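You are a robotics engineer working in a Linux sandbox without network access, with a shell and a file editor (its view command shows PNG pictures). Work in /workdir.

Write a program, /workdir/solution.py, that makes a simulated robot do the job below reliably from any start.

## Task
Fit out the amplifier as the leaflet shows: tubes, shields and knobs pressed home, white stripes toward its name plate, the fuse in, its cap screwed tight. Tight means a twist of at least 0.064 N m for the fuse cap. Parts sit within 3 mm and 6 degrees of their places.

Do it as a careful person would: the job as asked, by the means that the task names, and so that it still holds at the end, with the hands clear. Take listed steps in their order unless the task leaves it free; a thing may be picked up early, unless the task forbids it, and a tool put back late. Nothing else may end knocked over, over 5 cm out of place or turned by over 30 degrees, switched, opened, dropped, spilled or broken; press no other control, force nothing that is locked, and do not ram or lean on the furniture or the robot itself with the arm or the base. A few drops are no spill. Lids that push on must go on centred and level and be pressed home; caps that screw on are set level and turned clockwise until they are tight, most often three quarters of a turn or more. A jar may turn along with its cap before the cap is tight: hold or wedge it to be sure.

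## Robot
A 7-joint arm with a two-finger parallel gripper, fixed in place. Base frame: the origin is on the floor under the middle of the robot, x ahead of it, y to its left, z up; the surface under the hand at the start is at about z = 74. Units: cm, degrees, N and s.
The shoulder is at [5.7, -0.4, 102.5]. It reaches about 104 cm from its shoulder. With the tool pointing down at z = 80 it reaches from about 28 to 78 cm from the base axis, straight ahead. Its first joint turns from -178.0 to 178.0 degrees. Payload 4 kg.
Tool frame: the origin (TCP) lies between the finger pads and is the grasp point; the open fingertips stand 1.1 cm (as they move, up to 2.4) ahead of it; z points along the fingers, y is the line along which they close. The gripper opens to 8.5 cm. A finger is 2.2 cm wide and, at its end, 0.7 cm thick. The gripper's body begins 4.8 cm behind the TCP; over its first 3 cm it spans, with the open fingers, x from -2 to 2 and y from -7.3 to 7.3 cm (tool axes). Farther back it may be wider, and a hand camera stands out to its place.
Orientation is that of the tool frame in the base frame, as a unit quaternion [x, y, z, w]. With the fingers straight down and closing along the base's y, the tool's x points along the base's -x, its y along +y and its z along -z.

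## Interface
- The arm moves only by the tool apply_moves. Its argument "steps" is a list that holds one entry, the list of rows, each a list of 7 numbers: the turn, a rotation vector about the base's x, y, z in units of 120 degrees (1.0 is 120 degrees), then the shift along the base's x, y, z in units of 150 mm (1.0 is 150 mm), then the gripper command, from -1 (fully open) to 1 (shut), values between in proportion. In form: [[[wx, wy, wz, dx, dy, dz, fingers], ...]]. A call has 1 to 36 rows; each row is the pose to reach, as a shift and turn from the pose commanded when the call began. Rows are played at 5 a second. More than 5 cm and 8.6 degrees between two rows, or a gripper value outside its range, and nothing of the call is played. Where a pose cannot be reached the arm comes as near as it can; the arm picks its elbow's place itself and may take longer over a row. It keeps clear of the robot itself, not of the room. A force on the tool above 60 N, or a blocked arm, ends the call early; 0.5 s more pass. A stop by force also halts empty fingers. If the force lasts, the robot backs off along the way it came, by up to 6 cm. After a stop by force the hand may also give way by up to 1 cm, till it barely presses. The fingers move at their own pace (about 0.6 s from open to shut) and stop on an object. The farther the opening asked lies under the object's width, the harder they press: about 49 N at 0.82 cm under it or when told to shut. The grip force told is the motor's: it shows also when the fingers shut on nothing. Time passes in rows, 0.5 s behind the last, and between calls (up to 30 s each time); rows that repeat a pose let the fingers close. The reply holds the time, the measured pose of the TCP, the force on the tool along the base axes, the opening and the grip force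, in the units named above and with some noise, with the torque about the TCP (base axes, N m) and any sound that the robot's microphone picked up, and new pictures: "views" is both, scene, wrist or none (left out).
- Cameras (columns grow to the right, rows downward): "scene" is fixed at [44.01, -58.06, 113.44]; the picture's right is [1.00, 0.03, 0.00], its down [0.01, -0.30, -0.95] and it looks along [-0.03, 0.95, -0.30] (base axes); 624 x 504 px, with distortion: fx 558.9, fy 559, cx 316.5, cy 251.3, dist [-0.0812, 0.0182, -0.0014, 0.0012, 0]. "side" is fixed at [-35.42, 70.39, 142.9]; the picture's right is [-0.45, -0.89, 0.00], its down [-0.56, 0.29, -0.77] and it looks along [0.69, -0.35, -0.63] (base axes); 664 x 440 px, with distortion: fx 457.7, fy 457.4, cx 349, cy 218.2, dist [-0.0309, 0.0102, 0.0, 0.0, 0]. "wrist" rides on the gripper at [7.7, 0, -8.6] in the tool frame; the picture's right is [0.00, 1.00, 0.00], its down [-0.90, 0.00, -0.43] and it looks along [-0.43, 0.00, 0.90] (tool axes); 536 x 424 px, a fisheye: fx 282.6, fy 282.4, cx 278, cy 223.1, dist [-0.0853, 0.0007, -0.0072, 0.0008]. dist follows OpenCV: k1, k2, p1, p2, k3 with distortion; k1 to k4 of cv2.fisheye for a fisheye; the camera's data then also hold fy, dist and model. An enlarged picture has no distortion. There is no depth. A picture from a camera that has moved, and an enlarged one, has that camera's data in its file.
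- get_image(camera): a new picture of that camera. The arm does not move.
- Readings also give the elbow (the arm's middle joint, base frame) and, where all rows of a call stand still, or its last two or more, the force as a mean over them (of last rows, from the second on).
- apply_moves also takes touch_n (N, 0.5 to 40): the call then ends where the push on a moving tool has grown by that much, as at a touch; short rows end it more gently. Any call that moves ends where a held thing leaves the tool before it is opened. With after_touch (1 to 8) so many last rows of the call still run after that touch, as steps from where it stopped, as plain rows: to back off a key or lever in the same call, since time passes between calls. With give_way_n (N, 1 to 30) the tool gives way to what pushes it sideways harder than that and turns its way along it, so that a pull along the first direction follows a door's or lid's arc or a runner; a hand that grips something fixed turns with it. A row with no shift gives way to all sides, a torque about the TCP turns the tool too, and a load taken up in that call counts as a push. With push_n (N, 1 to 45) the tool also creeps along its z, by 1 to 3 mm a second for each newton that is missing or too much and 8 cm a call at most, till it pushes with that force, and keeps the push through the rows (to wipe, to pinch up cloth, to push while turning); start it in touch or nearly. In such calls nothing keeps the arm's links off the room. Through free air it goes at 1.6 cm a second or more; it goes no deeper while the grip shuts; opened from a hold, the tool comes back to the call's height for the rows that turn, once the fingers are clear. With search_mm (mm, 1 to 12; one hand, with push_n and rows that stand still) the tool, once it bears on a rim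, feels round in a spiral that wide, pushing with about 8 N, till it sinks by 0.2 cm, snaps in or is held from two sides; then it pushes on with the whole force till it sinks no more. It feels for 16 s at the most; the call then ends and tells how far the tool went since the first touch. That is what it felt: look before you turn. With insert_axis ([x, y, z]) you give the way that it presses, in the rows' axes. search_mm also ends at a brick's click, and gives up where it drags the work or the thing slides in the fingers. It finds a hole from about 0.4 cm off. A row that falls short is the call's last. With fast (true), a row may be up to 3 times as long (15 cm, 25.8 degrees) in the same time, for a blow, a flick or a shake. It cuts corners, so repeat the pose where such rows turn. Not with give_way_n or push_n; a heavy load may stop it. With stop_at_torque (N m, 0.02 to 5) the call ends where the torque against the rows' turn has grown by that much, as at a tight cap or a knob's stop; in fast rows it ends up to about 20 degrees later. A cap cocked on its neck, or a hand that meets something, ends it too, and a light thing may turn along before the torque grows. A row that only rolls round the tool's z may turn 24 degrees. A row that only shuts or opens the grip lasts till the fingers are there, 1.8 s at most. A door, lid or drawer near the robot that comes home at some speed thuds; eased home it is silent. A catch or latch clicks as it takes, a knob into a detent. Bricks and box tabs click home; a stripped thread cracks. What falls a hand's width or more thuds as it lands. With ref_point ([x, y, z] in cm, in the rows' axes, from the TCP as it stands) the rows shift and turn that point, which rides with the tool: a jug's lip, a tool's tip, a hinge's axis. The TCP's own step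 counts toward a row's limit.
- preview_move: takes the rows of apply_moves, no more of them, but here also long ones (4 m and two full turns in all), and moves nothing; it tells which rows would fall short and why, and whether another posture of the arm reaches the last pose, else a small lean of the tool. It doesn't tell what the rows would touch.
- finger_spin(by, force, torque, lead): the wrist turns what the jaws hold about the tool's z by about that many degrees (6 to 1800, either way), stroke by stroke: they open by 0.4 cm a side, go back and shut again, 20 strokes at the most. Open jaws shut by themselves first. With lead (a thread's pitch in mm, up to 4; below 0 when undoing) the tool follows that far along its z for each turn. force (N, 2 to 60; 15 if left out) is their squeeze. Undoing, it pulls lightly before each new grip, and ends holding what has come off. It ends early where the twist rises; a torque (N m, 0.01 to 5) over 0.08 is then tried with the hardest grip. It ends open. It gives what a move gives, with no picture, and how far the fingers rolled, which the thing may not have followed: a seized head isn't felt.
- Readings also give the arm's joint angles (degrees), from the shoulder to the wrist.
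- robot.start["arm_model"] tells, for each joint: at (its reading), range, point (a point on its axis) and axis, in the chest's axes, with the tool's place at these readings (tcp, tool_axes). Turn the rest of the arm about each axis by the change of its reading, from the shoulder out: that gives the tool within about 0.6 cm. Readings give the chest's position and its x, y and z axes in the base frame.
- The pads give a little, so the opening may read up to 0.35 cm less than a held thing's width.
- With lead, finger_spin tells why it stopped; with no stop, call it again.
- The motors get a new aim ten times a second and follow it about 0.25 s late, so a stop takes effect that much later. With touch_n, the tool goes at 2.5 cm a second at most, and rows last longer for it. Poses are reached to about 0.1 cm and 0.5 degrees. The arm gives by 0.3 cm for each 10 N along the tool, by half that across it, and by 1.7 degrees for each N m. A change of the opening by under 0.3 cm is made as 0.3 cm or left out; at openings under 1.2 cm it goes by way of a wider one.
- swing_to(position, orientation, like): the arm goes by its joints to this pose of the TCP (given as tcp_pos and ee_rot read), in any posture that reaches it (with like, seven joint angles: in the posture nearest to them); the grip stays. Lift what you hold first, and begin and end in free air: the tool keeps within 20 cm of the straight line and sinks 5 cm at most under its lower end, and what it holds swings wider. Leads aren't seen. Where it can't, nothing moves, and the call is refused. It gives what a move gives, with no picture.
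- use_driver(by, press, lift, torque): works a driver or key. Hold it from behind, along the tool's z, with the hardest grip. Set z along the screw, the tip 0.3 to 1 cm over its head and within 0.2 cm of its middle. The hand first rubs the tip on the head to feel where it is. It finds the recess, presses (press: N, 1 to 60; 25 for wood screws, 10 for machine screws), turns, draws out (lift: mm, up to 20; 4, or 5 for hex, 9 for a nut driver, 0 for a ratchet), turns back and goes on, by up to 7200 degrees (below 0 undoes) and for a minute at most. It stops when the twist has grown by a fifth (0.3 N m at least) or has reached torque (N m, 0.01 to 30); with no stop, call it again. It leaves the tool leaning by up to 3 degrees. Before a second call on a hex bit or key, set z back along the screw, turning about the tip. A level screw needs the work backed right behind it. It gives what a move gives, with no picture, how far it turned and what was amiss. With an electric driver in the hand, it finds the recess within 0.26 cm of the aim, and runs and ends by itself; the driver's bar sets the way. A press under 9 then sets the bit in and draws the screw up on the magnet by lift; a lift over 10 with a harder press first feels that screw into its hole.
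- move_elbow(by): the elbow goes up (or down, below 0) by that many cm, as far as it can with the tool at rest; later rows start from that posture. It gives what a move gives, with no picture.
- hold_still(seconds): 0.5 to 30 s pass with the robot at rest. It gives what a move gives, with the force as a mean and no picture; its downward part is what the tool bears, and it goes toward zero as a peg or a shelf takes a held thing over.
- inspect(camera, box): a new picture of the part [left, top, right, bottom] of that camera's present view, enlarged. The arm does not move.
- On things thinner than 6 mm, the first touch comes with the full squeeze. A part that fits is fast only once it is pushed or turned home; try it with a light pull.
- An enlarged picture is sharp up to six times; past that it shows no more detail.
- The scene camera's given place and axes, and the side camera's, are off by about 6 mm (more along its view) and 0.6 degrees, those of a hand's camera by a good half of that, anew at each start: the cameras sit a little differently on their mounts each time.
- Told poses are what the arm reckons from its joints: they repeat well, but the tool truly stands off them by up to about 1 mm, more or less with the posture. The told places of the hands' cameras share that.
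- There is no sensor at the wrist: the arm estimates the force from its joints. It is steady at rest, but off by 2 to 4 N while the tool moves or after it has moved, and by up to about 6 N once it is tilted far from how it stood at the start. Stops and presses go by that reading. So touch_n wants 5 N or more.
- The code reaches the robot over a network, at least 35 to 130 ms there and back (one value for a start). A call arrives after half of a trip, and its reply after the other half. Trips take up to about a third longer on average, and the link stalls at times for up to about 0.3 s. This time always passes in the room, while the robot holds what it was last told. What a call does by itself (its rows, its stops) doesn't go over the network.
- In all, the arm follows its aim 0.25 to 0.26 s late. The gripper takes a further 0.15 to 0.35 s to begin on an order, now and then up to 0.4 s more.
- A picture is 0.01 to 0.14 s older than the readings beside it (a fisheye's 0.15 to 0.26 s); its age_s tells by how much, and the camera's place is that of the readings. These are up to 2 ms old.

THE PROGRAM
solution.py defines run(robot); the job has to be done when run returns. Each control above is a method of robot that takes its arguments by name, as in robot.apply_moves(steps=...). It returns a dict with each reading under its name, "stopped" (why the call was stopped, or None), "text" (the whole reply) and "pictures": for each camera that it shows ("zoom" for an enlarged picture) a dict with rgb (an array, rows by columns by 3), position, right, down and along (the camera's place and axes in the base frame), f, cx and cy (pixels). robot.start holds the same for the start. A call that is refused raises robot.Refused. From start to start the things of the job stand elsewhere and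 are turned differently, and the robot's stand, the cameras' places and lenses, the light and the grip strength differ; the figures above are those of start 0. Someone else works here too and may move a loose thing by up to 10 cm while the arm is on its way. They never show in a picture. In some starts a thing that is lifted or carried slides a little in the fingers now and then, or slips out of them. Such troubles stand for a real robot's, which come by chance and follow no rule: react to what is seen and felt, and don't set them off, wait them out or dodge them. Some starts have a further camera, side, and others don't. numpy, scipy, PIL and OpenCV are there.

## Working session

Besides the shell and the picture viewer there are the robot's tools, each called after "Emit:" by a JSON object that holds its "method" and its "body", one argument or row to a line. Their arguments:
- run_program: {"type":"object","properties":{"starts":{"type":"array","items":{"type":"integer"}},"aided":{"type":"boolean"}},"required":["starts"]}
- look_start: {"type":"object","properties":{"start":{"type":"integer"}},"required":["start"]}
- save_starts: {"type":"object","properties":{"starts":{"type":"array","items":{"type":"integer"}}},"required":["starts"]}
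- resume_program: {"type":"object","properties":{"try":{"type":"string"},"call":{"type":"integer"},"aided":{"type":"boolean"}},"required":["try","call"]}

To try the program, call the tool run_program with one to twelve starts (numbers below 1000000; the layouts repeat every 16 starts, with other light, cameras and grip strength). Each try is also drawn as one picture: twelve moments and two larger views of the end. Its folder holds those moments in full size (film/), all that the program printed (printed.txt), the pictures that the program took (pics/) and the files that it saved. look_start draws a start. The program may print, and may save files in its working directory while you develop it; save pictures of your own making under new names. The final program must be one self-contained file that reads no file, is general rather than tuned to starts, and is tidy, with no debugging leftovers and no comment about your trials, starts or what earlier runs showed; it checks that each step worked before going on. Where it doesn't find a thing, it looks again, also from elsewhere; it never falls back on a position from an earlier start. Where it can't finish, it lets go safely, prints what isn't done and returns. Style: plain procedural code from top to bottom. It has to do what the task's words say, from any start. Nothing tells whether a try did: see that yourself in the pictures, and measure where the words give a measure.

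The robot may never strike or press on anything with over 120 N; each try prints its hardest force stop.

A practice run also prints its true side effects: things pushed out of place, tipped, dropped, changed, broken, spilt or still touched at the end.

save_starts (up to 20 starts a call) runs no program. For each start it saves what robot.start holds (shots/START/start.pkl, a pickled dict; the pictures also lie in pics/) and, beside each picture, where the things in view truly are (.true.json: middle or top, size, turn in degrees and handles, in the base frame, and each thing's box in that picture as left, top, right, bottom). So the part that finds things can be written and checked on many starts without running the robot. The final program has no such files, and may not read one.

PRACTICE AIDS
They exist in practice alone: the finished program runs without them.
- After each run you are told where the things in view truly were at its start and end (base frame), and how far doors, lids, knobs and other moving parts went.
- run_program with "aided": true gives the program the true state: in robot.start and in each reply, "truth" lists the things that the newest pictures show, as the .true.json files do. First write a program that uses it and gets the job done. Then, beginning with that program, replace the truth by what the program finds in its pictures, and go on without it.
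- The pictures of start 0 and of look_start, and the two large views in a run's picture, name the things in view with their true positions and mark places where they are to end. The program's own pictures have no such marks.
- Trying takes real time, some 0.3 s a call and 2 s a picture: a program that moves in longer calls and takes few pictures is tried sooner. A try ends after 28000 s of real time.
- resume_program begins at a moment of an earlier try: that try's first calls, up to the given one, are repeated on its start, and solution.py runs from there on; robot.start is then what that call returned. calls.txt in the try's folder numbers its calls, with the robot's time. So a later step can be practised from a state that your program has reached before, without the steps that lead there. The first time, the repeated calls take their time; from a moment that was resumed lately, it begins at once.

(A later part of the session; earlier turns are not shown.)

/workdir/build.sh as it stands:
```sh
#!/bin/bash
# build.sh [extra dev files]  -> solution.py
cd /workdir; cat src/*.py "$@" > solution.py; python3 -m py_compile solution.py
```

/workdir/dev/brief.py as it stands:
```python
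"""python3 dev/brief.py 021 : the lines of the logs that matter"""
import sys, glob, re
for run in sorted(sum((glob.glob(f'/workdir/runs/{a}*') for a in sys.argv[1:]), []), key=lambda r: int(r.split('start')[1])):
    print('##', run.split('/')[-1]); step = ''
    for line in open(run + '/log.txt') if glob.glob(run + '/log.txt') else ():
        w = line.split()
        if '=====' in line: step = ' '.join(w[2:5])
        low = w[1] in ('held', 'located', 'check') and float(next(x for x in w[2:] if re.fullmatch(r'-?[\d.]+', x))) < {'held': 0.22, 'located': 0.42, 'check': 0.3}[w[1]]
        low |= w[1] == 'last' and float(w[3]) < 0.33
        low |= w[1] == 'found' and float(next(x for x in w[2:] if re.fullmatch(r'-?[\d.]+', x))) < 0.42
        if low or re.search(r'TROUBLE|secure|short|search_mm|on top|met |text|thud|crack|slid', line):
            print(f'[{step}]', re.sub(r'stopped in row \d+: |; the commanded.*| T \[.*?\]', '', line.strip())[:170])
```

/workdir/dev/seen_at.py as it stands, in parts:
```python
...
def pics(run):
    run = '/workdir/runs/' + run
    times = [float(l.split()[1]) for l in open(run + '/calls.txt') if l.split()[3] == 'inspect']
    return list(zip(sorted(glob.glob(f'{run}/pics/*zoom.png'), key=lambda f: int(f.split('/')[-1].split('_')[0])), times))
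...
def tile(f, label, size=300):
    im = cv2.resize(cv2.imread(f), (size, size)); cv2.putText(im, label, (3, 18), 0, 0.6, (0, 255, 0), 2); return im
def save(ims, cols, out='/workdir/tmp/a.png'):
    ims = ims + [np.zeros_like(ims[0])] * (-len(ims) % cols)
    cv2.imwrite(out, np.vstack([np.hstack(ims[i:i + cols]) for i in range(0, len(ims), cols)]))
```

```bash
cd /workdir && ./build.sh dev/common.py
```

```text
(no output)
```

Emit:
{"method": "run_program", "body": {
  "starts": [312,313,314,315,316,317,318,319,320,321,322,323],
  "aided": false
}}

```text
start 312: the program ran to its end; ended at 1531 s after 803 calls; force stops 0; side effects: none; picture: runs/052_start312/film.png
truly, at the start (base frame, cm): rectifier tube middle [5.3, 74.4, 75.6], turned 14.0 degrees; black power tube middle [-0.4, 53.8, 76.8], turned 37.0 degrees; black power tube middle [13.1, 70.4, 80.6], turned -45.0 degrees; small glass tube middle [7.4, 54.8, 78.7], turned -45.0 degrees; tube shield middle [33.9, 19.8, 76.6], turned -29.0 degrees; small glass tube middle [12.7, 60.1, 78.7], turned -45.0 degrees; tube shield middle [38.6, 17.8, 76.6], turned -137.0 degrees; small glass tube middle [18.0, 65.4, 78.7], turned -45.0 degrees; tube shield middle [41.0, 59.9, 75.4], turned 107.0 degrees; control knob middle [47.3, 10.4, 76.1], turned 60.0 degrees; control knob middle [58.2, 31.6, 76.1], turned -19.0 degrees; fuse cap middle [39.6, 8.2, 75.1], turned -140.0 degrees
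truly, at the end (base frame, cm): rectifier tube middle [30.3, 50.4, 84.5], turned -45.0 degrees; black power tube middle [37.6, 43.0, 85.4], turned -46.0 degrees; black power tube middle [33.9, 46.7, 85.4], turned -46.0 degrees; small glass tube middle [28.8, 41.5, 83.2], turned 0.0 degrees; tube shield middle [28.8, 41.5, 83.4], turned 105.0 degrees; small glass tube middle [24.9, 45.4, 83.2], turned -135.0 degrees; tube shield middle [24.9, 45.4, 83.4], turned 74.0 degrees; small glass tube middle [32.7, 37.7, 83.2], turned 0.0 degrees; tube shield middle [32.7, 37.7, 83.4], turned -41.0 degrees; control knob middle [29.9, 32.8, 81.4], turned -45.0 degrees; control knob middle [34.5, 28.2, 81.4], turned -45.0 degrees; fuse cap middle [17.7, 48.1, 82.3], turned 40.0 degrees; amplifier chassis middle [30.1, 42.8, 81.2], turned -45.0 degrees; amplifier board middle [30.1, 42.8, 75.3], turned -45.0 degrees
Setback: the shield does not show under the hand.
Setback: the shield is not where it was.
Setback: the shield does not show under the hand.
The amplifier is fitted out.

start 313: the program ran to its end; ended at 1576 s after 805 calls; force stops 0; side effects: none; picture: runs/052_start313/film.png
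truly, at the start (base frame, cm): rectifier tube middle [53.1, 38.2, 75.6], turned -86.0 degrees; black power tube middle [33.6, 24.7, 76.8], turned -177.0 degrees; black power tube middle [54.0, 30.5, 80.6], turned -90.0 degrees; small glass tube middle [39.0, 23.5, 78.7], turned -90.0 degrees; tube shield middle [32.7, 3.9, 76.6], turned -20.0 degrees; small glass tube middle [46.5, 23.5, 78.7], turned -90.0 degrees; tube shield middle [36.9, -22.4, 76.6], turned -168.0 degrees; small glass tube middle [54.0, 23.5, 78.7], turned -90.0 degrees; tube shield middle [64.5, -10.1, 75.4], turned -126.0 degrees; control knob middle [43.8, -31.5, 76.1], turned -134.0 degrees; control knob middle [54.1, -28.8, 76.1], turned 104.0 degrees; fuse cap middle [29.7, -30.9, 75.5], turned 178.0 degrees
truly, at the end (base frame, cm): rectifier tube middle [52.0, 4.2, 84.5], turned -90.0 degrees; black power tube middle [52.0, -6.2, 85.4], turned -89.0 degrees; black power tube middle [52.0, -1.0, 85.4], turned -89.0 degrees; small glass tube middle [44.7, 4.5, 83.2], turned -180.0 degrees; tube shield middle [44.7, 4.5, 83.4], turned -106.0 degrees; small glass tube middle [44.7, -1.0, 83.2], turned 135.0 degrees; tube shield middle [44.7, -1.0, 83.4], turned 93.0 degrees; small glass tube middle [44.7, -6.5, 83.2], turned 135.0 degrees; tube shield middle [44.7, -6.5, 83.4], turned 0.0 degrees; control knob middle [39.3, -8.0, 81.4], turned -90.0 degrees; control knob middle [39.3, -14.5, 81.4], turned -90.0 degrees; fuse cap middle [41.5, 11.5, 82.3], turned 135.0 degrees; amplifier chassis middle [46.5, -1.0, 81.2], turned -90.0 degrees; amplifier board middle [46.5, -1.0, 75.3], turned -90.0 degrees; amplifier leaflet middle [77.7, 1.0, 87.3], turned -90.0 degrees
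The amplifier is fitted out.

start 314: the program ran to its end; ended at 1676 s after 866 calls; force stops 0; side effects: none; picture: runs/052_start314/film.png
truly, at the start (base frame, cm): glass fuse middle [57.6, 11.7, 76.8], turned -45.0 degrees; rectifier tube middle [17.1, 71.4, 75.6], turned -4.0 degrees; black power tube middle [18.3, 45.5, 76.8], turned 137.0 degrees; black power tube middle [23.7, 66.8, 80.6], turned -45.0 degrees; small glass tube middle [18.0, 51.3, 78.7], turned -45.0 degrees; tube shield middle [63.2, 6.4, 76.0], turned -157.0 degrees; small glass tube middle [23.3, 56.6, 78.7], turned -45.0 degrees; tube shield middle [66.5, 15.4, 76.6], turned 95.0 degrees; small glass tube middle [28.6, 61.9, 78.7], turned -45.0 degrees; tube shield middle [50.9, 54.0, 75.4], turned -95.0 degrees; control knob middle [60.2, 13.4, 76.1], turned -138.0 degrees; control knob middle [58.7, 39.3, 76.1], turned -50.0 degrees; fuse cap middle [47.4, 15.9, 76.4], turned 131.0 degrees; amplifier chassis middle [40.6, 39.3, 81.2], turned -45.0 degrees; amplifier board middle [40.6, 39.3, 75.3], turned -45.0 degrees
truly, at the end (base frame, cm): rectifier tube middle [40.9, 46.8, 84.5], turned -47.0 degrees; black power tube middle [48.2, 39.5, 85.4], turned -43.0 degrees; black power tube middle [44.6, 43.2, 85.4], turned -46.0 degrees; small glass tube middle [39.4, 38.0, 83.2], turned -180.0 degrees; tube shield middle [43.3, 34.1, 83.4], turned 101.0 degrees; small glass tube middle [35.5, 41.9, 83.2], turned -135.0 degrees; tube shield middle [39.4, 38.0, 83.4], turned -17.0 degrees; small glass tube middle [43.3, 34.1, 83.2], turned 180.0 degrees; tube shield middle [35.5, 41.9, 83.4], turned -135.0 degrees; control knob middle [45.1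, 24.7, 81.4], turned -45.0 degrees; control knob middle [40.5, 29.2, 81.4], turned -45.0 degrees; fuse cap middle [28.3, 44.6, 82.3], turned -73.0 degrees; amplifier chassis middle [40.7, 39.3, 81.2], turned -45.0 degrees; amplifier board middle [40.7, 39.3, 75.3], turned -45.0 degrees
Setback: the rectifier does not show under the hand.
Setback: the rectifier is not where it was.
The amplifier is fitted out.

start 315: the program ran to its end; ended at 1481 s after 778 calls; force stops 0; side effects: none; picture: runs/052_start315/film.png
truly, at the start (base frame, cm): glass fuse middle [39.0, -27.5, 76.8], turned -90.0 degrees; rectifier tube middle [46.7, 43.8, 75.6], turned -74.0 degrees; black power tube middle [33.0, 30.8, 76.8], turned 0.0 degrees; black power tube middle [54.0, 35.5, 80.6], turned -90.0 degrees; small glass tube middle [39.0, 28.5, 78.7], turned -90.0 degrees; tube shield middle [32.7, -12.7, 76.6], turned 146.0 degrees; small glass tube middle [46.5, 28.5, 78.7], turned -90.0 degrees; tube shield middle [48.0, -22.1, 76.6], turned -62.0 degrees; small glass tube middle [54.0, 28.5, 78.7], turned -90.0 degrees; tube shield middle [55.7, -17.0, 76.6], turned 153.0 degrees; control knob middle [38.0, -31.4, 76.1], turned -100.0 degrees; control knob middle [65.5, -20.5, 74.9], turned -73.0 degrees; fuse cap middle [48.9, -31.7, 76.3], turned -81.0 degrees; amplifier chassis middle [46.5, 4.0, 81.2], turned -90.0 degrees; amplifier board middle [46.5, 4.0, 75.3], turned -90.0 degrees; amplifier leaflet middle [75.2, 6.9, 87.3], turned -82.0 degrees
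truly, at the end (base frame, cm): rectifier tube middle [52.0, 9.2, 84.5], turned -90.0 degrees; black power tube middle [52.0, -1.2, 85.4], turned -90.0 degrees; black power tube middle [52.0, 4.0, 85.4], turned -91.0 degrees; small glass tube middle [44.7, 4.0, 83.2], turned -45.0 degrees; tube shield middle [44.7, 9.5, 83.4], turned 1.0 degrees; small glass tube middle [44.7, 9.5, 83.2], turned -180.0 degrees; tube shield middle [44.7, -1.5, 83.4], turned -31.0 degrees; small glass tube middle [44.7, -1.5, 83.2], turned 135.0 degrees; tube shield middle [44.7, 4.0, 83.4], turned 29.0 degrees; control knob middle [39.3, -9.5, 81.4], turned -90.0 degrees; control knob middle [39.3, -3.0, 81.4], turned -91.0 degrees; fuse cap middle [41.5, 16.5, 82.3], turned 150.0 degrees; amplifier chassis middle [46.5, 4.0, 81.2], turned -90.0 degrees; amplifier board middle [46.5, 4.0, 75.3], turned -90.0 degrees; amplifier leaflet middle [75.2, 6.9, 87.3], turned -82.0 degrees
Setback: the knob does not show under the hand.
Setback: the knob does not show under the hand.
Setback: the knob does not show under the hand.
The amplifier is fitted out.

start 316: the program ran to its end; ended at 1491 s after 773 calls; force stops 0; side effects: none; picture: runs/052_start316/film.png
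truly, at the start (base frame, cm): glass fuse middle [39.0, -22.5, 76.8], turned -90.0 degrees; rectifier tube middle [49.6, 48.4, 75.6], turned 60.0 degrees; black power tube middle [33.1, 36.9, 76.8], turned 11.0 degrees; black power tube middle [54.0, 40.5, 80.6], turned -90.0 degrees; small glass tube middle [39.0, 33.5, 78.7], turned -90.0 degrees; tube shield middle [33.4, -16.7, 76.6], turned 177.0 degrees; small glass tube middle [46.5, 33.5, 78.7], turned -90.0 degrees; tube shield middle [44.4, -23.4, 76.6], turned -19.0 degrees; small glass tube middle [54.0, 33.5, 78.7], turned -90.0 degrees; tube shield middle [64.1, -16.4, 75.4], turned 2.0 degrees; control knob middle [41.0, -16.6, 76.1], turned 175.0 degrees; control knob middle [62.6, 5.4, 74.9], turned -101.0 degrees; fuse cap middle [33.5, -25.6, 76.3], turned -29.0 degrees; amplifier chassis middle [46.5, 9.0, 81.2], turned -90.0 degrees; amplifier board middle [46.5, 9.0, 75.3], turned -90.0 degrees
truly, at the end (base frame, cm): rectifier tube middle [52.0, 14.2, 84.5], turned -89.0 degrees; black power tube middle [52.0, 3.8, 85.4], turned -90.0 degrees; black power tube middle [52.0, 9.0, 85.4], turned -89.0 degrees; small glass tube middle [44.7, 9.0, 83.2], turned -45.0 degrees; tube shield middle [44.7, 14.5, 83.4], turned -14.0 degrees; small glass tube middle [44.7, 14.5, 83.2], turned -180.0 degrees; tube shield middle [44.7, 9.0, 83.4], turned 146.0 degrees; small glass tube middle [44.7, 3.5, 83.2], turned 135.0 degrees; tube shield middle [44.7, 3.5, 83.4], turned 45.0 degrees; control knob middle [39.3, -4.5, 81.4], turned -90.0 degrees; control knob middle [39.3, 2.0, 81.4], turned -90.0 degrees; fuse cap middle [41.5, 21.5, 82.3], turned 128.0 degrees; amplifier chassis middle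 [46.5, 9.0, 81.2], turned -90.0 degrees; amplifier board middle [46.5, 9.0, 75.3], turned -90.0 degrees
The amplifier is fitted out.

start 317: the program ran to its end; ended at 1815 s after 978 calls; force stops 0; side effects: none; picture: runs/052_start317/film.png
truly, at the start (base frame, cm): rectifier tube middle [18.6, 71.5, 75.6], turned 141.0 degrees; black power tube middle [10.3, 50.6, 76.8], turned -134.0 degrees; black power tube middle [23.7, 66.8, 80.6], turned -45.0 degrees; small glass tube middle [18.0, 51.3, 78.7], turned -45.0 degrees; tube shield middle [38.4, 22.8, 76.6], turned 83.0 degrees; small glass tube middle [23.3, 56.6, 78.7], turned -45.0 degrees; tube shield middle [31.3, 30.5, 76.6], turned 45.0 degrees; small glass tube middle [28.6, 61.9, 78.7], turned -45.0 degrees; tube shield middle [61.5, 45.1, 75.4], turned -134.0 degrees; control knob middle [49.1, 18.3, 76.1], turned 69.0 degrees; control knob middle [54.0, 47.8, 75.5], turned 44.0 degrees; fuse cap middle [67.4, -2.4, 75.2], turned 136.0 degrees; amplifier chassis middle [40.6, 39.3, 81.2], turned -45.0 degrees; amplifier board middle [40.6, 39.3, 75.3], turned -45.0 degrees
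truly, at the end (base frame, cm): rectifier tube middle [40.9, 46.9, 84.5], turned -45.0 degrees; black power tube middle [48.2, 39.5, 85.4], turned -45.0 degrees; black power tube middle [44.6, 43.2, 85.4], turned -43.0 degrees; small glass tube middle [39.4, 38.0, 83.2], turned -180.0 degrees; tube shield middle [39.4, 38.0, 83.4], turned 105.0 degrees; small glass tube middle [35.5, 41.9, 83.2], turned -135.0 degrees; tube shield middle [35.5, 41.9, 83.4], turned 76.0 degrees; small glass tube middle [43.3, 34.1, 83.2], turned -180.0 degrees; tube shield middle [43.3, 34.1, 83.4], turned 75.0 degrees; control knob middle [40.5, 29.2, 81.4], turned -45.0 degrees; control knob middle [45.2, 24.7, 81.4], turned -45.0 degrees; fuse cap middle [28.3, 44.6, 82.3], turned -89.0 degrees; amplifier chassis middle [40.7, 39.3, 81.2], turned -45.0 degrees; amplifier board middle [40.7, 39.3, 75.3], turned -45.0 degrees
Setback: the rectifier slipped out of the fingers.
Setback: the rectifier is not where it was.
Setback: the rectifier is not where it was.
Setback: the arm stopped on its way (the held thing left the tool; the commanded pose is now the measured one).
Setback: the shield slipped out of the fingers.
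Setback: the fuse cap does not show under the hand.
Setback: the fuse cap is not where it was.
The amplifier is fitted out.

start 318: the program ran to its end; ended at 1525 s after 778 calls; force stops 0; side effects: none; picture: runs/052_start318/film.png
truly, at the start (base frame, cm): glass fuse middle [54.1, 15.2, 76.8], turned -45.0 degrees; rectifier tube middle [11.6, 80.5, 75.6], turned 157.0 degrees; black power tube middle [-4.8, 65.9, 75.6], turned -28.0 degrees; black power tube middle [20.2, 70.4, 80.6], turned -45.0 degrees; small glass tube middle [14.5, 54.8, 78.7], turned -45.0 degrees; tube shield middle [52.9, 10.3, 76.6], turned 25.0 degrees; small glass tube middle [19.8, 60.1, 78.7], turned -45.0 degrees; tube shield middle [56.7, 25.7, 76.6], turned 57.0 degrees; small glass tube middle [25.1, 65.4, 78.7], turned -45.0 degrees; tube shield middle [65.3, 33.2, 76.6], turned 22.0 degrees; control knob middle [36.3, 24.7, 76.1], turned -142.0 degrees; control knob middle [59.2, 40.2, 76.1], turned -30.0 degrees; fuse cap middle [48.0, 25.1, 76.3], turned -84.0 degrees; amplifier chassis middle [37.1, 42.8, 81.2], turned -45.0 degrees; amplifier board middle [37.1, 42.8, 75.3], turned -45.0 degrees; amplifier leaflet middle [67.4, 53.4, 87.3], turned -45.0 degrees
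truly, at the end (base frame, cm): rectifier tube middle [37.3, 50.4, 84.5], turned -45.0 degrees; black power tube middle [44.7, 43.0, 85.4], turned -45.0 degrees; black power tube middle [41.0, 46.7, 85.4], turned -45.0 degrees; small glass tube middle [35.9, 41.5, 83.2], turned 0.0 degrees; tube shield middle [35.9, 41.5, 83.4], turned 132.0 degrees; small glass tube middle [32.0, 45.4, 83.2], turned -135.0 degrees; tube shield middle [32.0, 45.4, 83.4], turned 76.0 degrees; tube shield middle [39.8, 37.6, 83.4], turned 180.0 degrees; control knob middle [37.0, 32.8, 81.4], turned -45.0 degrees; control knob middle [41.6, 28.2, 81.4], turned -45.0 degrees; fuse cap middle [24.8, 48.1, 82.3], turned 161.0 degrees; amplifier chassis middle [37.1, 42.8, 81.2], turned -45.0 degrees; amplifier board middle [37.1, 42.8, 75.3], turned -45.0 degrees
The amplifier is fitted out.

start 319: the program ran to its end; ended at 1837 s after 980 calls; force stops 0; side effects: none; picture: runs/052_start319/film.png
truly, at the start (base frame, cm): glass fuse middle [47.0, 15.2, 76.8], turned -45.0 degrees; rectifier tube middle [7.1, 77.6, 75.6], turned 111.0 degrees; black power tube middle [-5.6, 57.1, 76.5], turned 158.0 degrees; black power tube middle [13.1, 70.4, 80.6], turned -45.0 degrees; small glass tube middle [7.4, 54.8, 78.7], turned -45.0 degrees; tube shield middle [32.9, 21.0, 76.6], turned 101.0 degrees; small glass tube middle [12.7, 60.1, 78.7], turned -45.0 degrees; tube shield middle [36.9, 14.7, 76.4], turned -87.0 degrees; small glass tube middle [18.0, 65.4, 78.7], turned -45.0 degrees; tube shield middle [54.4, 32.9, 76.6], turned -143.0 degrees; control knob middle [42.8, 19.0, 76.1], turned -61.0 degrees; control knob middle [62.6, 36.0, 74.9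], turned -121.0 degrees; fuse cap middle [48.8, 7.9, 75.5], turned -35.0 degrees; amplifier chassis middle [30.0, 42.8, 81.2], turned -45.0 degrees; amplifier board middle [30.0, 42.8, 75.3], turned -45.0 degrees
truly, at the end (base frame, cm): rectifier tube middle [30.3, 50.4, 84.5], turned -45.0 degrees; black power tube middle [37.6, 43.1, 85.4], turned -46.0 degrees; black power tube middle [33.9, 46.7, 85.4], turned -47.0 degrees; small glass tube middle [28.8, 41.6, 83.2], turned 0.0 degrees; tube shield middle [24.9, 45.4, 83.4], turned 90.0 degrees; small glass tube middle [24.9, 45.4, 83.2], turned -135.0 degrees; tube shield middle [28.8, 41.6, 83.4], turned 161.0 degrees; small glass tube middle [32.7, 37.7, 83.2], turned 0.0 degrees; tube shield middle [32.7, 37.7, 83.4], turned -136.0 degrees; control knob middle [29.9, 32.8, 81.4], turned -45.0 degrees; control knob middle [34.5, 28.2, 81.4], turned -45.0 degrees; fuse cap middle [17.7, 48.1, 82.3], turned 140.0 degrees; amplifier chassis middle [30.1, 42.8, 81.2], turned -45.0 degrees; amplifier board middle [30.1, 42.8, 75.3], turned -45.0 degrees
Setback: the rectifier does not show under the hand.
Setback: the rectifier is not where it was.
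Setback: the rectifier is not where it was.
The amplifier is fitted out.

start 320: the program ran to its end; ended at 1422 s after 748 calls; force stops 0; side effects: none; picture: runs/052_start320/film.png
truly, at the start (base frame, cm): glass fuse middle [57.6, 4.6, 76.8], turned -45.0 degrees; rectifier tube middle [8.3, 66.1, 75.6], turned 136.0 degrees; black power tube middle [13.1, 49.1, 80.6], turned -45.0 degrees; black power tube middle [23.7, 59.8, 80.6], turned -45.0 degrees; small glass tube middle [18.0, 44.2, 78.7], turned -45.0 degrees; tube shield middle [46.6, 7.6, 76.6], turned -136.0 degrees; small glass tube middle [23.3, 49.5, 78.7], turned -45.0 degrees; tube shield middle [52.3, 1.5, 76.6], turned -40.0 degrees; small glass tube middle [28.6, 54.8, 78.7], turned -45.0 degrees; tube shield middle [68.3, 23.4, 76.6], turned 139.0 degrees; control knob middle [55.1, 17.0, 76.1], turned -36.0 degrees; control knob middle [70.4, 28.3, 74.9], turned 139.0 degrees; fuse cap middle [69.9, 6.9, 75.5], turned -49.0 degrees; amplifier chassis middle [40.7, 32.2, 81.2], turned -45.0 degrees; amplifier board middle [40.7, 32.2, 75.3], turned -45.0 degrees
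truly, at the end (base frame, cm): glass fuse middle [28.3, 37.4, 81.8], turned -150.0 degrees; rectifier tube middle [40.9, 39.8, 84.5], turned -46.0 degrees; black power tube middle [44.6, 36.1, 85.4], turned -46.0 degrees; black power tube middle [48.2, 32.4, 85.4], turned -46.0 degrees; small glass tube middle [35.5, 34.8, 83.2], turned -135.0 degrees; tube shield middle [35.5, 34.8, 83.4], turned 150.0 degrees; small glass tube middle [39.4, 30.9, 83.2], turned -180.0 degrees; tube shield middle [39.4, 30.9, 83.4], turned 105.0 degrees; small glass tube middle [43.3, 27.0, 83.2], turned -180.0 degrees; tube shield middle [43.3, 27.0, 83.4], turned -15.0 degrees; control knob middle [40.5, 22.1, 81.4], turned -45.0 degrees; control knob middle [45.1, 17.6, 81.4], turned -45.0 degrees; fuse cap middle [28.3, 37.5, 82.3], turned -84.0 degrees; amplifier chassis middle [40.7, 32.2, 81.2], turned -45.0 degrees; amplifier board middle [40.7, 32.2, 75.3], turned -45.0 degrees
The amplifier is fitted out.

start 321: the program ran to its end; ended at 1427 s after 744 calls; force stops 0; side effects: none; picture: runs/052_start321/film.png
truly, at the start (base frame, cm): glass fuse middle [47.0, 15.2, 76.8], turned -45.0 degrees; rectifier tube middle [0.6, 77.2, 75.6], turned -42.0 degrees; black power tube middle [2.5, 59.8, 80.6], turned -45.0 degrees; black power tube middle [13.1, 70.4, 80.6], turned -45.0 degrees; small glass tube middle [7.4, 54.8, 78.7], turned -45.0 degrees; tube shield middle [43.3, 23.0, 76.6], turned -180.0 degrees; small glass tube middle [12.7, 60.1, 78.7], turned -45.0 degrees; tube shield middle [51.3, 25.1, 76.6], turned 104.0 degrees; small glass tube middle [18.0, 65.4, 78.7], turned -45.0 degrees; tube shield middle [50.8,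 44.5, 75.4], turned 140.0 degrees; control knob middle [42.6, 14.7, 76.1], turned 41.0 degrees; control knob middle [57.3, 31.1, 76.1], turned 139.0 degrees; fuse cap middle [46.7, 6.7, 75.7], turned -43.0 degrees; amplifier chassis middle [30.0, 42.8, 81.2], turned -45.0 degrees; amplifier board middle [30.0, 42.8, 75.3], turned -45.0 degrees
truly, at the end (base frame, cm): rectifier tube middle [30.3, 50.4, 84.5], turned -45.0 degrees; black power tube middle [37.6, 43.0, 85.4], turned -43.0 degrees; black power tube middle [33.9, 46.7, 85.4], turned -45.0 degrees; small glass tube middle [28.8, 41.5, 83.2], turned 0.0 degrees; tube shield middle [24.9, 45.4, 83.4], turned -15.0 degrees; small glass tube middle [24.9, 45.4, 83.2], turned -135.0 degrees; tube shield middle [32.7, 37.7, 83.4], turned 166.0 degrees; small glass tube middle [32.7, 37.7, 83.2], turned 0.0 degrees; tube shield middle [28.8, 41.5, 83.4], turned 102.0 degrees; control knob middle [29.9, 32.8, 81.4], turned -45.0 degrees; control knob middle [34.5, 28.2, 81.4], turned -46.0 degrees; fuse cap middle [17.7, 48.1, 82.3], turned -148.0 degrees; amplifier chassis middle [30.0, 42.8, 81.2], turned -45.0 degrees; amplifier board middle [30.0, 42.8, 75.3], turned -45.0 degrees; amplifier leaflet middle [54.6, 60.8, 87.3], turned -45.0 degrees
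Setback: the fuse cap does not show under the hand.
Setback: the fuse cap is not where it was.
The amplifier is fitted out.

start 322: the program ran to its end; ended at 1498 s after 788 calls; force stops 0; side effects: none; picture: runs/052_start322/film.png
truly, at the start (base frame, cm): glass fuse middle [47.0, 15.2, 76.8], turned -45.0 degrees; rectifier tube middle [2.5, 74.9, 75.6], turned -61.0 degrees; black power tube middle [-11.8, 66.3, 75.6], turned -30.0 degrees; black power tube middle [13.1, 70.4, 80.6], turned -45.0 degrees; small glass tube middle [7.4, 54.8, 78.7], turned -45.0 degrees; tube shield middle [42.0, 10.9, 76.6], turned 163.0 degrees; small glass tube middle [12.7, 60.1, 78.7], turned -45.0 degrees; tube shield middle [47.4, 25.5, 78.4], turned -45.0 degrees; small glass tube middle [18.0, 65.4, 78.7], turned -45.0 degrees; tube shield middle [53.2, 33.6, 76.6], turned -110.0 degrees; control knob middle [37.5, 16.1, 76.1], turned -93.0 degrees; control knob middle [56.3, 23.4, 76.1], turned -51.0 degrees; fuse cap middle [43.3, 21.2, 76.3], turned -135.0 degrees; amplifier chassis middle [30.0, 42.8, 81.2], turned -45.0 degrees; amplifier board middle [30.0, 42.8, 75.3], turned -45.0 degrees
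truly, at the end (base frame, cm): rectifier tube middle [30.3, 50.4, 84.5], turned -45.0 degrees; black power tube middle [37.6, 43.0, 85.4], turned -43.0 degrees; black power tube middle [33.9, 46.7, 85.4], turned -46.0 degrees; small glass tube middle [28.8, 41.6, 83.2], turned 0.0 degrees; tube shield middle [28.8, 41.6, 83.4], turned 90.0 degrees; small glass tube middle [24.9, 45.4, 83.2], turned -135.0 degrees; tube shield middle [24.9, 45.4, 83.4], turned 45.0 degrees; small glass tube middle [32.7, 37.7, 83.2], turned 0.0 degrees; tube shield middle [32.7, 37.7, 83.4], turned -168.0 degrees; control knob middle [29.9, 32.8, 81.4], turned -45.0 degrees; control knob middle [34.5, 28.2, 81.4], turned -45.0 degrees; fuse cap middle [17.7, 48.1, 82.3], turned -67.0 degrees; amplifier chassis middle [30.0, 42.8, 81.2], turned -45.0 degrees; amplifier board middle [30.0, 42.8, 75.3], turned -45.0 degrees
The amplifier is fitted out.

start 323: the program ran to its end; ended at 1619 s after 841 calls; force stops 0; side effects: none; picture: runs/052_start323/film.png
truly, at the start (base frame, cm): glass fuse middle [47.0, 15.2, 76.8], turned -45.0 degrees; rectifier tube middle [4.5, 75.1, 75.6], turned -114.0 degrees; black power tube middle [6.5, 48.5, 76.8], turned -120.0 degrees; black power tube middle [13.1, 70.4, 80.6], turned -45.0 degrees; small glass tube middle [7.4, 54.8, 78.7], turned -45.0 degrees; tube shield middle [26.0, 28.6, 76.6], turned 29.0 degrees; small glass tube middle [12.7, 60.1, 78.7], turned -45.0 degrees; tube shield middle [44.4, 10.4, 76.6], turned 136.0 degrees; small glass tube middle [18.0, 65.4, 78.7], turned -45.0 degrees; tube shield middle [54.5, 34.7, 76.6], turned 40.0 degrees; control knob middle [37.5, 15.6, 76.1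], turned -65.0 degrees; control knob middle [60.0, 37.6, 74.9], turned -120.0 degrees; fuse cap middle [30.5, 23.2, 76.3], turned -37.0 degrees; amplifier chassis middle [30.1, 42.8, 81.2], turned -45.0 degrees
truly, at the end (base frame, cm): rectifier tube middle [30.3, 50.4, 84.5], turned -45.0 degrees; black power tube middle [37.7, 43.0, 85.4], turned -43.0 degrees; black power tube middle [34.0, 46.7, 85.4], turned -46.0 degrees; small glass tube middle [28.8, 41.6, 83.2], turned 0.0 degrees; tube shield middle [24.9, 45.4, 83.4], turned 63.0 degrees; small glass tube middle [24.9, 45.4, 83.2], turned -135.0 degrees; tube shield middle [32.7, 37.7, 83.4], turned -164.0 degrees; small glass tube middle [32.7, 37.7, 83.2], turned 0.0 degrees; tube shield middle [28.8, 41.6, 83.4], turned 164.0 degrees; control knob middle [29.9, 32.8, 81.4], turned -45.0 degrees; control knob middle [34.5, 28.2, 81.4], turned -44.0 degrees; fuse cap middle [17.7, 48.1, 82.3], turned 35.0 degrees; amplifier chassis middle [30.1, 42.8, 81.2], turned -45.0 degrees; amplifier board middle [30.1, 42.8, 75.3], turned -45.0 degrees
The amplifier is fitted out.
```

```bash
cd /workdir && cp -r src tmp/src_052 && python3 dev/brief.py 052 | grep -v "located shield" | cut -c1-190; grep -h "spun" runs/052_*/log.txt | awk '{printf "%s ",$3}'; echo; awk '/=====/{k=$3" "$4" "$5} $2=="check"{print k, $0}' runs/052_start318/log.txt | cut -c1-150
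```

```text
## 052_start312
[power tube (5.2,] 501.6 located power tube 0.28 0.07
[shield (5.5, -1.8,] 992.4 last look -0.21 [-0.06  0.08  0.  ] [ 0.  -0.   1.8]
[shield (5.5, -1.8,] 992.4 TROUBLE the shield does not show under the hand
[shield (5.5, -1.8,] 1009.8 TROUBLE the shield is not where it was
[shield (5.5, -1.8,] 1091.5 last look 0.06 [-0.03 -0.15 -0.  ] [ 0. -0. -0.]
[shield (5.5, -1.8,] 1091.5 TROUBLE the shield does not show under the hand
## 052_start313
[secure ['shield']] 242.4 ===== secure ['shield']
[power tube (5.2,] 541.3 located power tube 0.19 0.09
[shield (5.5, -1.8,] 1135.8 on top  F [1.1, 1.5, 2.8] gap 0.0 stop: the force on the tool changed by as much as was asked
## 052_start314
[rectifier (-5.2, 5.5,] 239.2 last look -0.29 [-0.08 -0.02  0.  ] [ 0.  -0.   0.4]
[rectifier (-5.2, 5.5,] 239.2 TROUBLE the rectifier does not show under the hand
[rectifier (-5.2, 5.5,] 245.8 short 12.3 [  3.1   7.5 -33.8] chest axes: [[1.0, 0.0, 0.0], [0.0, 1.0, 0.0], [0.0, 0.0, 1.0]]
[rectifier (-5.2, 5.5,] 254.2 located rectifier -0.34 0.28
[rectifier (-5.2, 5.5,] 254.2 TROUBLE the rectifier is not where it was
[shield (-5.5, -1.8,] 960.2 on top  F [0.0, -1.3, 1.9] gap 0.0 stop: the force on the tool changed by as much as was asked
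## 052_start315
[secure ['shield']] 234.3 ===== secure ['shield']
[fuse cap (-12.45,] 1106.2 located fuse cap 0.25 0.23
[knob (13.5, -7.2,] 1384.8 last look 0.25 [0.03 0.02 0.  ] [-0.   0.  -1.9]
[knob (13.5, -7.2,] 1384.8 TROUBLE the knob does not show under the hand
[knob (13.5, -7.2,] 1404.2 last look 0.22 [-0.    0.02  0.  ] [-0.   0.  -1.5]
[knob (13.5, -7.2,] 1404.2 TROUBLE the knob does not show under the hand
[knob (13.5, -7.2,] 1423.8 last look 0.21 [-0.02  0.01  0.  ] [-0.   0.  -1.6]
[knob (13.5, -7.2,] 1423.8 TROUBLE the knob does not show under the hand
[knob (13.5, -7.2,] 1443.2 last look 0.26 [-0.01  0.    0.  ] [-0.   0.  -1.6]
[knob (13.5, -7.2,] 1450.5 held 0.2 foot [ 0.01 -0.    0.02] turn [-0.1  0.4  0. ]
## 052_start316
[] 219.7 found rectifier 0.39 foot [-41.47, -0.4, 75.57] tilt 90.0 az 59 spin 164.5
[power tube (5.2,] 467.4 located power tube 0.13 0.12
## 052_start317
[rectifier (-5.2, 5.5,] 260.6 text ['chest position: [0.01, -0.0, 102.47]', 'chest axes: [[1.0, 0.0, 0.0], [0.0, 1.0, 0.0], [0.0, 0.0, 1.0]]', 'the held thing left the tool
[rectifier (-5.2, 5.5,] 260.6 TROUBLE the rectifier slipped out of the fingers
[rectifier (-5.2, 5.5,] 268.2 found rectifier 0.35 foot [-31.5, -7.5, 75.6] tilt 0.0 az 0 spin -0.0
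[rectifier (-5.2, 5.5,] 280.7 located rectifier -0.41 0.12
[rectifier (-5.2, 5.5,] 280.7 TROUBLE the rectifier is not where it was
[rectifier (-5.2, 5.5,] 289.7 found rectifier 0.34 foot [-31.5, 0.0, 75.6] tilt 0.0 az 0 spin -0.0
[rectifier (-5.2, 5.5,] 296.9 located rectifier -0.39 0.11
[rectifier (-5.2, 5.5,] 296.9 TROUBLE the rectifier is not where it was
[rectifier (-5.2, 5.5,] 362.4 short 0.31 [-0.2  0.  -0. ] chest axes: [[1.0, 0.0, 0.0], [0.0, 1.0, 0.0001], [0.0, -0.0001, 1.0]]
[rectifier (-5.2, 5.5,] 363.4 short 0.33 [ 0.1 -0.1  0. ] chest axes: [[1.0, 0.0, 0.0], [0.0, 1.0, 0.0], [0.0, 0.0, 1.0]]
[rectifier (-5.2, 5.5,] 401.4 located rectifier 0.11 0.08
[power tube (5.2,] 618.1 located power tube 0.3 0.15
[shield (0.0, -1.8,] 1090.6 short 7.22 [ 36.6 -95.8 147.5] chest axes: [[1.0, 0.0, 0.0], [0.0, 1.0, 0.0], [0.0, 0.0, 1.0]]
[shield (5.5, -1.8,] 1193.8 text ['chest axes: [[1.0, -0.0001, 0.0], [0.0001, 1.0, 0.0001], [0.0, -0.0001, 1.0]]', 'heard: thud', 'stopped: the held thing left the tool
[shield (5.5, -1.8,] 1193.8 short 21.06 [-5.8 -2.2 37.6] stopped: the held thing left the tool
[shield (5.5, -1.8,] 1193.8 TROUBLE the arm stopped on its way (the held thing left the tool
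[shield (5.5, -1.8,] 1195.2 TROUBLE the shield slipped out of the fingers
[fuse cap (-12.45,] 1388.7 last look -0.38 [ 0.01  0.02 -0.  ] [-0.   0.  -0.3]
[fuse cap (-12.45,] 1388.7 TROUBLE the fuse cap does not show under the hand
[fuse cap (-12.45,] 1401.6 located fuse cap -0.34 0.09
[fuse cap (-12.45,] 1401.6 TROUBLE the fuse cap is not where it was
## 052_start318
[] 74.1 short 0.29 [-0.1 -0.  -0. ] chest axes: [[1.0, 0.0, 0.0], [0.0, 1.0, 0.0], [0.0, 0.0, 1.0]]
[fuse cap (-12.45,] 1194.7 located fuse cap 0.07 0.11
## 052_start319
[rectifier (-5.2, 5.5,] 265.8 last look -0.38 [ 0.01  0.02 -0.  ] [ 0. -0. -0.]
[rectifier (-5.2, 5.5,] 265.8 TROUBLE the rectifier does not show under the hand
[rectifier (-5.2, 5.5,] 278.0 located rectifier -0.38 0.15
[rectifier (-5.2, 5.5,] 278.0 TROUBLE the rectifier is not where it was
[rectifier (-5.2, 5.5,] 286.9 found rectifier 0.35 foot [-31.5, 0.0, 75.6] tilt 0.0 az 0 spin 0.0
[rectifier (-5.2, 5.5,] 296.2 located rectifier -0.4 0.22
[rectifier (-5.2, 5.5,] 296.2 TROUBLE the rectifier is not where it was
[shield (5.5, -1.8,] 1390.5 on top  F [-1.0, 0.5, 2.2] gap 0.0 stop: the force on the tool changed by as much as was asked
## 052_start320
[rectifier (-5.2, 5.5,] 290.2 short 8.75 [-42.4 -44.    2.4] chest axes: [[1.0, 0.0, 0.0], [0.0, 1.0, 0.0], [0.0, 0.0, 1.0]]
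[shield (5.5, -1.8,] 891.2 short 0.31 [-0.1 -0.2 -0.2] chest axes: [[1.0, 0.0, 0.0], [0.0, 1.0, 0.0], [0.0, 0.0, 1.0]]
[fuse cap (-12.45,] 1112.7 located fuse cap 0.32 0.04
[knob (7.0, -7.2,] 1330.8 held 0.21 foot [-0. -0.  0.] turn [-0.   0.1 -0. ]
## 052_start321
[fuse cap (-12.45,] 1035.7 last look -0.35 [0.01 0.06 0.  ] [ 0.  -0.   0.2]
[fuse cap (-12.45,] 1035.7 TROUBLE the fuse cap does not show under the hand
[fuse cap (-12.45,] 1047.5 located fuse cap -0.31 0.09
[fuse cap (-12.45,] 1047.5 TROUBLE the fuse cap is not where it was
## 052_start322
[secure ['shield']] 333.1 ===== secure ['shield']
[rectifier (-5.2, 5.5,] 419.6 short 0.27 [-0.3 -0.3  0.3] chest axes: [[1.0, 0.0, 0.0], [0.0, 1.0, 0.0001], [0.0, -0.0001, 1.0]]
[power tube (5.2,] 688.4 short 0.28 [-0.1  0.1  0.1] chest axes: [[1.0, 0.0, 0.0], [0.0, 1.0, 0.0001], [0.0, -0.0001, 1.0]]
[power tube (5.2,] 689.1 short 0.34 [ 0.1 -0.   0. ] chest axes: [[1.0, 0.0, 0.0], [0.0, 1.0, 0.0], [0.0, 0.0, 1.0]]
## 052_start323
0.0 0.0 0.0 0.3 -0.3 -0.5 0.2 0.2 0.0 0.0 0.2 -0.2 0.0 0.0 0.0 -0.0 -0.0 0.2 0.2 0.0 0.0 -1.7 -1.5 0.3 -0.7 -0.5 0.2 -0.3 -0.5 -0.0 -0.0 0.0 -0.2 0.5 -0.2 -1.2 -0.0 -0.0 -0.3 -0.0 -0.0 -0.0 -1.2 -1.2 0.2 1.7 0.5 0.3 
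rectifier (-5.2, 5.5,  361.8 check 0.45 [-0.03 -0.    0.02] 0.1 foot [-5.23, 5.49, 80.44] tilt 0.0 az 0 spin 0.6
power tube (0.0,  416.7 check 0.48 [-0.01  0.03  0.02] 0.1 foot [-0.02, 5.53, 80.42] tilt 0.0 az 0 spin -0.1
power tube (5.2,  528.3 check 0.42 [-0.08  0.01  0.02] 0.1 foot [5.13, 5.5, 80.43] tilt 0.0 az 0 spin 0.7
small tube (-5.5,  578.6 check 0.57 [-0.02  0.03  0.01] 0.1 foot [-5.52, -1.77, 80.41] tilt 0.0 az 0 spin -0.0
small tube (0.0,  622.0 check 0.6 [-0.02  0.05  0.02] 0.2 foot [-0.02, -1.75, 80.42] tilt 0.0 az 0 spin -0.0
small tube (5.5,  673.1 check 0.56 [-0.01  0.03  0.01] 0.0 foot [5.49, -1.77, 80.41] tilt 0.0 az 0 spin -0.0
shield (-5.5, -1.8,  789.7 check 0.73 [-0.03  0.07  0.02] 0.1 foot [-5.53, -1.73, 80.22] tilt 0.0 az 0 spin -0.0
shield (0.0, -1.8,  908.3 check 0.76 [-0.06  0.04  0.02] 0.1 foot [-0.06, -1.76, 80.22] tilt 0.0 az 0 spin -0.0
shield (5.5, -1.8, 1085.0 check 0.66 [-0.04  0.09  0.05] 0.2 foot [5.46, -1.71, 80.25] tilt 0.0 az 0 spin -0.0
fuse (-12.45, -5.0, 1136.2 check 0.55 [-0.04 -0.   -0.  ] 0.1 foot [-12.49, -5.0, 80.2] tilt 0.0 az 0 spin -0.0
fuse cap (-12.45, 1380.0 check 0.61 [-0.07  0.02  0.  ] 0.1 foot [-12.52, -4.98, 80.8] tilt 0.0 az 0 spin -0.0
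knob (7.0, -7.2, 1445.3 check 0.7 [-0.01  0.04  0.  ] 0.2 foot [6.99, -7.17, 80.51] tilt 0.0 az 0 spin -0.3
knob (13.5, -7.2, 1514.4 check 0.68 [-0.03  0.04  0.  ] 0.2 foot [13.47, -7.16, 80.5] tilt 0.0 az 0 spin 0.2
```

```bash
cd /workdir && python3 - <<'EOF'
import sys; sys.path.insert(0,'dev'); import seen_at
ims=[]
for run,t0,t1 in (('052_start315',1368,1460),('052_start320',1322,1342),('052_start312',1075,1112)):
    P=[(f,t) for f,t in seen_at.pics(run) if t0<t<t1]
    if run.endswith('315'): P=P[:3]+P[-3:]
    ims+=[seen_at.tile(f,f'{run[-3:]} {t:.0f}',320) for f,t in P]
seen_at.save(ims,5)
EOF
awk '$1>1362 && $1<1480' runs/052_start315/log.txt | cut -c1-150; awk '$1>1005 && $1<1125' runs/052_start312/log.txt | cut -c1-170
```

```text
1369.3 located knob 0.52 0.03
1369.3 stripe [ 1.   -0.04 13.04]
1369.3 foot [35.4, -8.38, 75.26] tilt 0.0 az 0 spin -8.9
1369.3 move: pitch 0 cost 4.0 open 1.1 to [13.5 -7.2 80.5] tilt 0
1384.8 last look 0.25 [0.03 0.02 0.  ] [-0.   0.  -1.9]
1384.8 TROUBLE the knob does not show under the hand
1395.0 located knob 0.52 0.12
1395.0 stripe [ 1.14 -0.03 13.95]
1395.0 foot [35.35, -8.33, 75.18] tilt 0.0 az 0 spin -9.0
1395.0 move: pitch 0 cost 4.1 open 1.1 to [13.5 -7.2 80.5] tilt 0
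1404.2 last look 0.22 [-0.    0.02  0.  ] [-0.   0.  -1.5]
1404.2 TROUBLE the knob does not show under the hand
1414.5 located knob 0.49 0.06
1414.5 stripe [ 0.97 -0.03 14.04]
1414.5 foot [35.36, -8.31, 75.16] tilt 0.0 az 0 spin -9.0
1414.5 move: pitch 0 cost 4.1 open 1.1 to [13.5 -7.2 80.5] tilt 0
1423.8 last look 0.21 [-0.02  0.01  0.  ] [-0.   0.  -1.6]
1423.8 TROUBLE the knob does not show under the hand
1434.1 located knob 0.53 0.05
1434.1 stripe [ 1.12 -0.04 14.16]
1434.1 foot [35.37, -8.34, 75.19] tilt 0.0 az 0 spin -9.1
1434.1 move: pitch 0 cost 4.1 open 1.1 to [13.5 -7.2 80.5] tilt 0
1443.2 last look 0.26 [-0.01  0.    0.  ] [-0.   0.  -1.6]
1448.4 shut 2.07 43.9 [-1.3, -1.7, 1.0] [-0.   -0.01 -0.04]
1450.5 held 0.2 foot [ 0.01 -0.    0.02] turn [-0.1  0.4  0. ]
1454.2 held 0.27 foot [ 0.01 -0.    0.03] turn [-0.   0.4  0. ]
1454.2 spun 0.0
1460.1 touch [13.49, -7.15, 80.54] F [-0.8, -2.9, 2.1] T [0.61, -0.26, 0.08] gap 2.07 stop: stopped in row 19: the force on the tool changed by as muc
1461.8 push 14 [13.5, -7.08, 80.51] F [-2.1, -3.1, 13.3] T [0.63, -0.22, 0.09] gap 2.07 stop: None []
1463.6 push 22 [13.48, -7.11, 80.41] F [-2.6, -0.8, 20.5] T [0.67, -0.03, 0.06] gap 2.07 stop: None ['heard: snap']
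1465.1 unloaded [13.49, -7.11, 80.41] F [1.9, -2.3, 1.0] T [0.65, -0.22, 0.09] gap 2.07 stop: None []
1472.0 stripe [ 1.14 -0.03  8.51]
1472.0 check 0.56 [-0.01  0.05  0.  ] 0.1 foot [13.48, -7.14, 80.49] tilt 0.0 az 0 spin -0.0
1009.8 located shield -0.2 0.09
1009.8 better 0.06 7.13 121.0
1009.8 TROUBLE the shield is not where it was
1023.2 found shield 0.79 foot [-6.91, 17.83, 75.45] tilt 90.1 az -176 spin -73.5
1023.2 seen [-7.4 17.5 75. ] [('shield', np.float64(0.79)), ('shield', np.float64(0.78)), ('shield', np.float64(0.78)), ('shield', np.float64(0.62))]
1023.2 listed []
1023.2 combed 0 []
1033.2 located shield 0.78 0.04
1033.2 foot [-6.87, 17.83, 75.45] tilt 90.0 az -176 spin -82.0
1033.2 move: pitch 70 cost 11.4 open 1.1 to [33.5  0.  75.2] tilt 0
1048.0 last look 0.72 [ 0.07  0.02 -0.  ] [ 0.  0. -0.]
1053.5 shut 2.89 43.7 [0.0, 0.2, 0.4] [ 0.01 -0.03 -0.01]
1055.6 held 0.75 foot [0.02 0.03 0.02] turn [-0.1  0.  -0.3]
1066.8 held 0.41 foot [-0.01  0.    1.47] turn [ 0.  -0.7  0. ]
1070.5 touch [33.52, -0.02, 74.92] F [-3.2, -0.3, -1.1] T [0.27, 0.04, -0.15] gap 2.81 stop: None []
1073.4 move: pitch 0 cost 2.5 open 1.1 to [ 5.5 -1.8 80.2] tilt 0
1091.5 last look 0.06 [-0.03 -0.15 -0.  ] [ 0. -0. -0.]
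1091.5 TROUBLE the shield does not show under the hand
1101.3 located shield 0.07 0.17
1101.3 better 0.79 1.0 1.0
1101.3 foot [34.43, -0.76, 75.21] tilt 0.0 az 0 spin 45.0
1101.3 move: pitch 0 cost 2.5 open 1.1 to [ 5.5 -1.8 80.2] tilt 0
1109.0 last look 0.66 [ 0.03  0.01 -0.  ] [-0. -0.  0.]
1115.3 shut 2.83 44.1 [0.2, 0.6, -1.2] [ 0.04 -0.   -0.01]
1117.4 held 0.59 foot [0.01 0.01 0.01] turn [ 0.2  0.2 -0. ]
```

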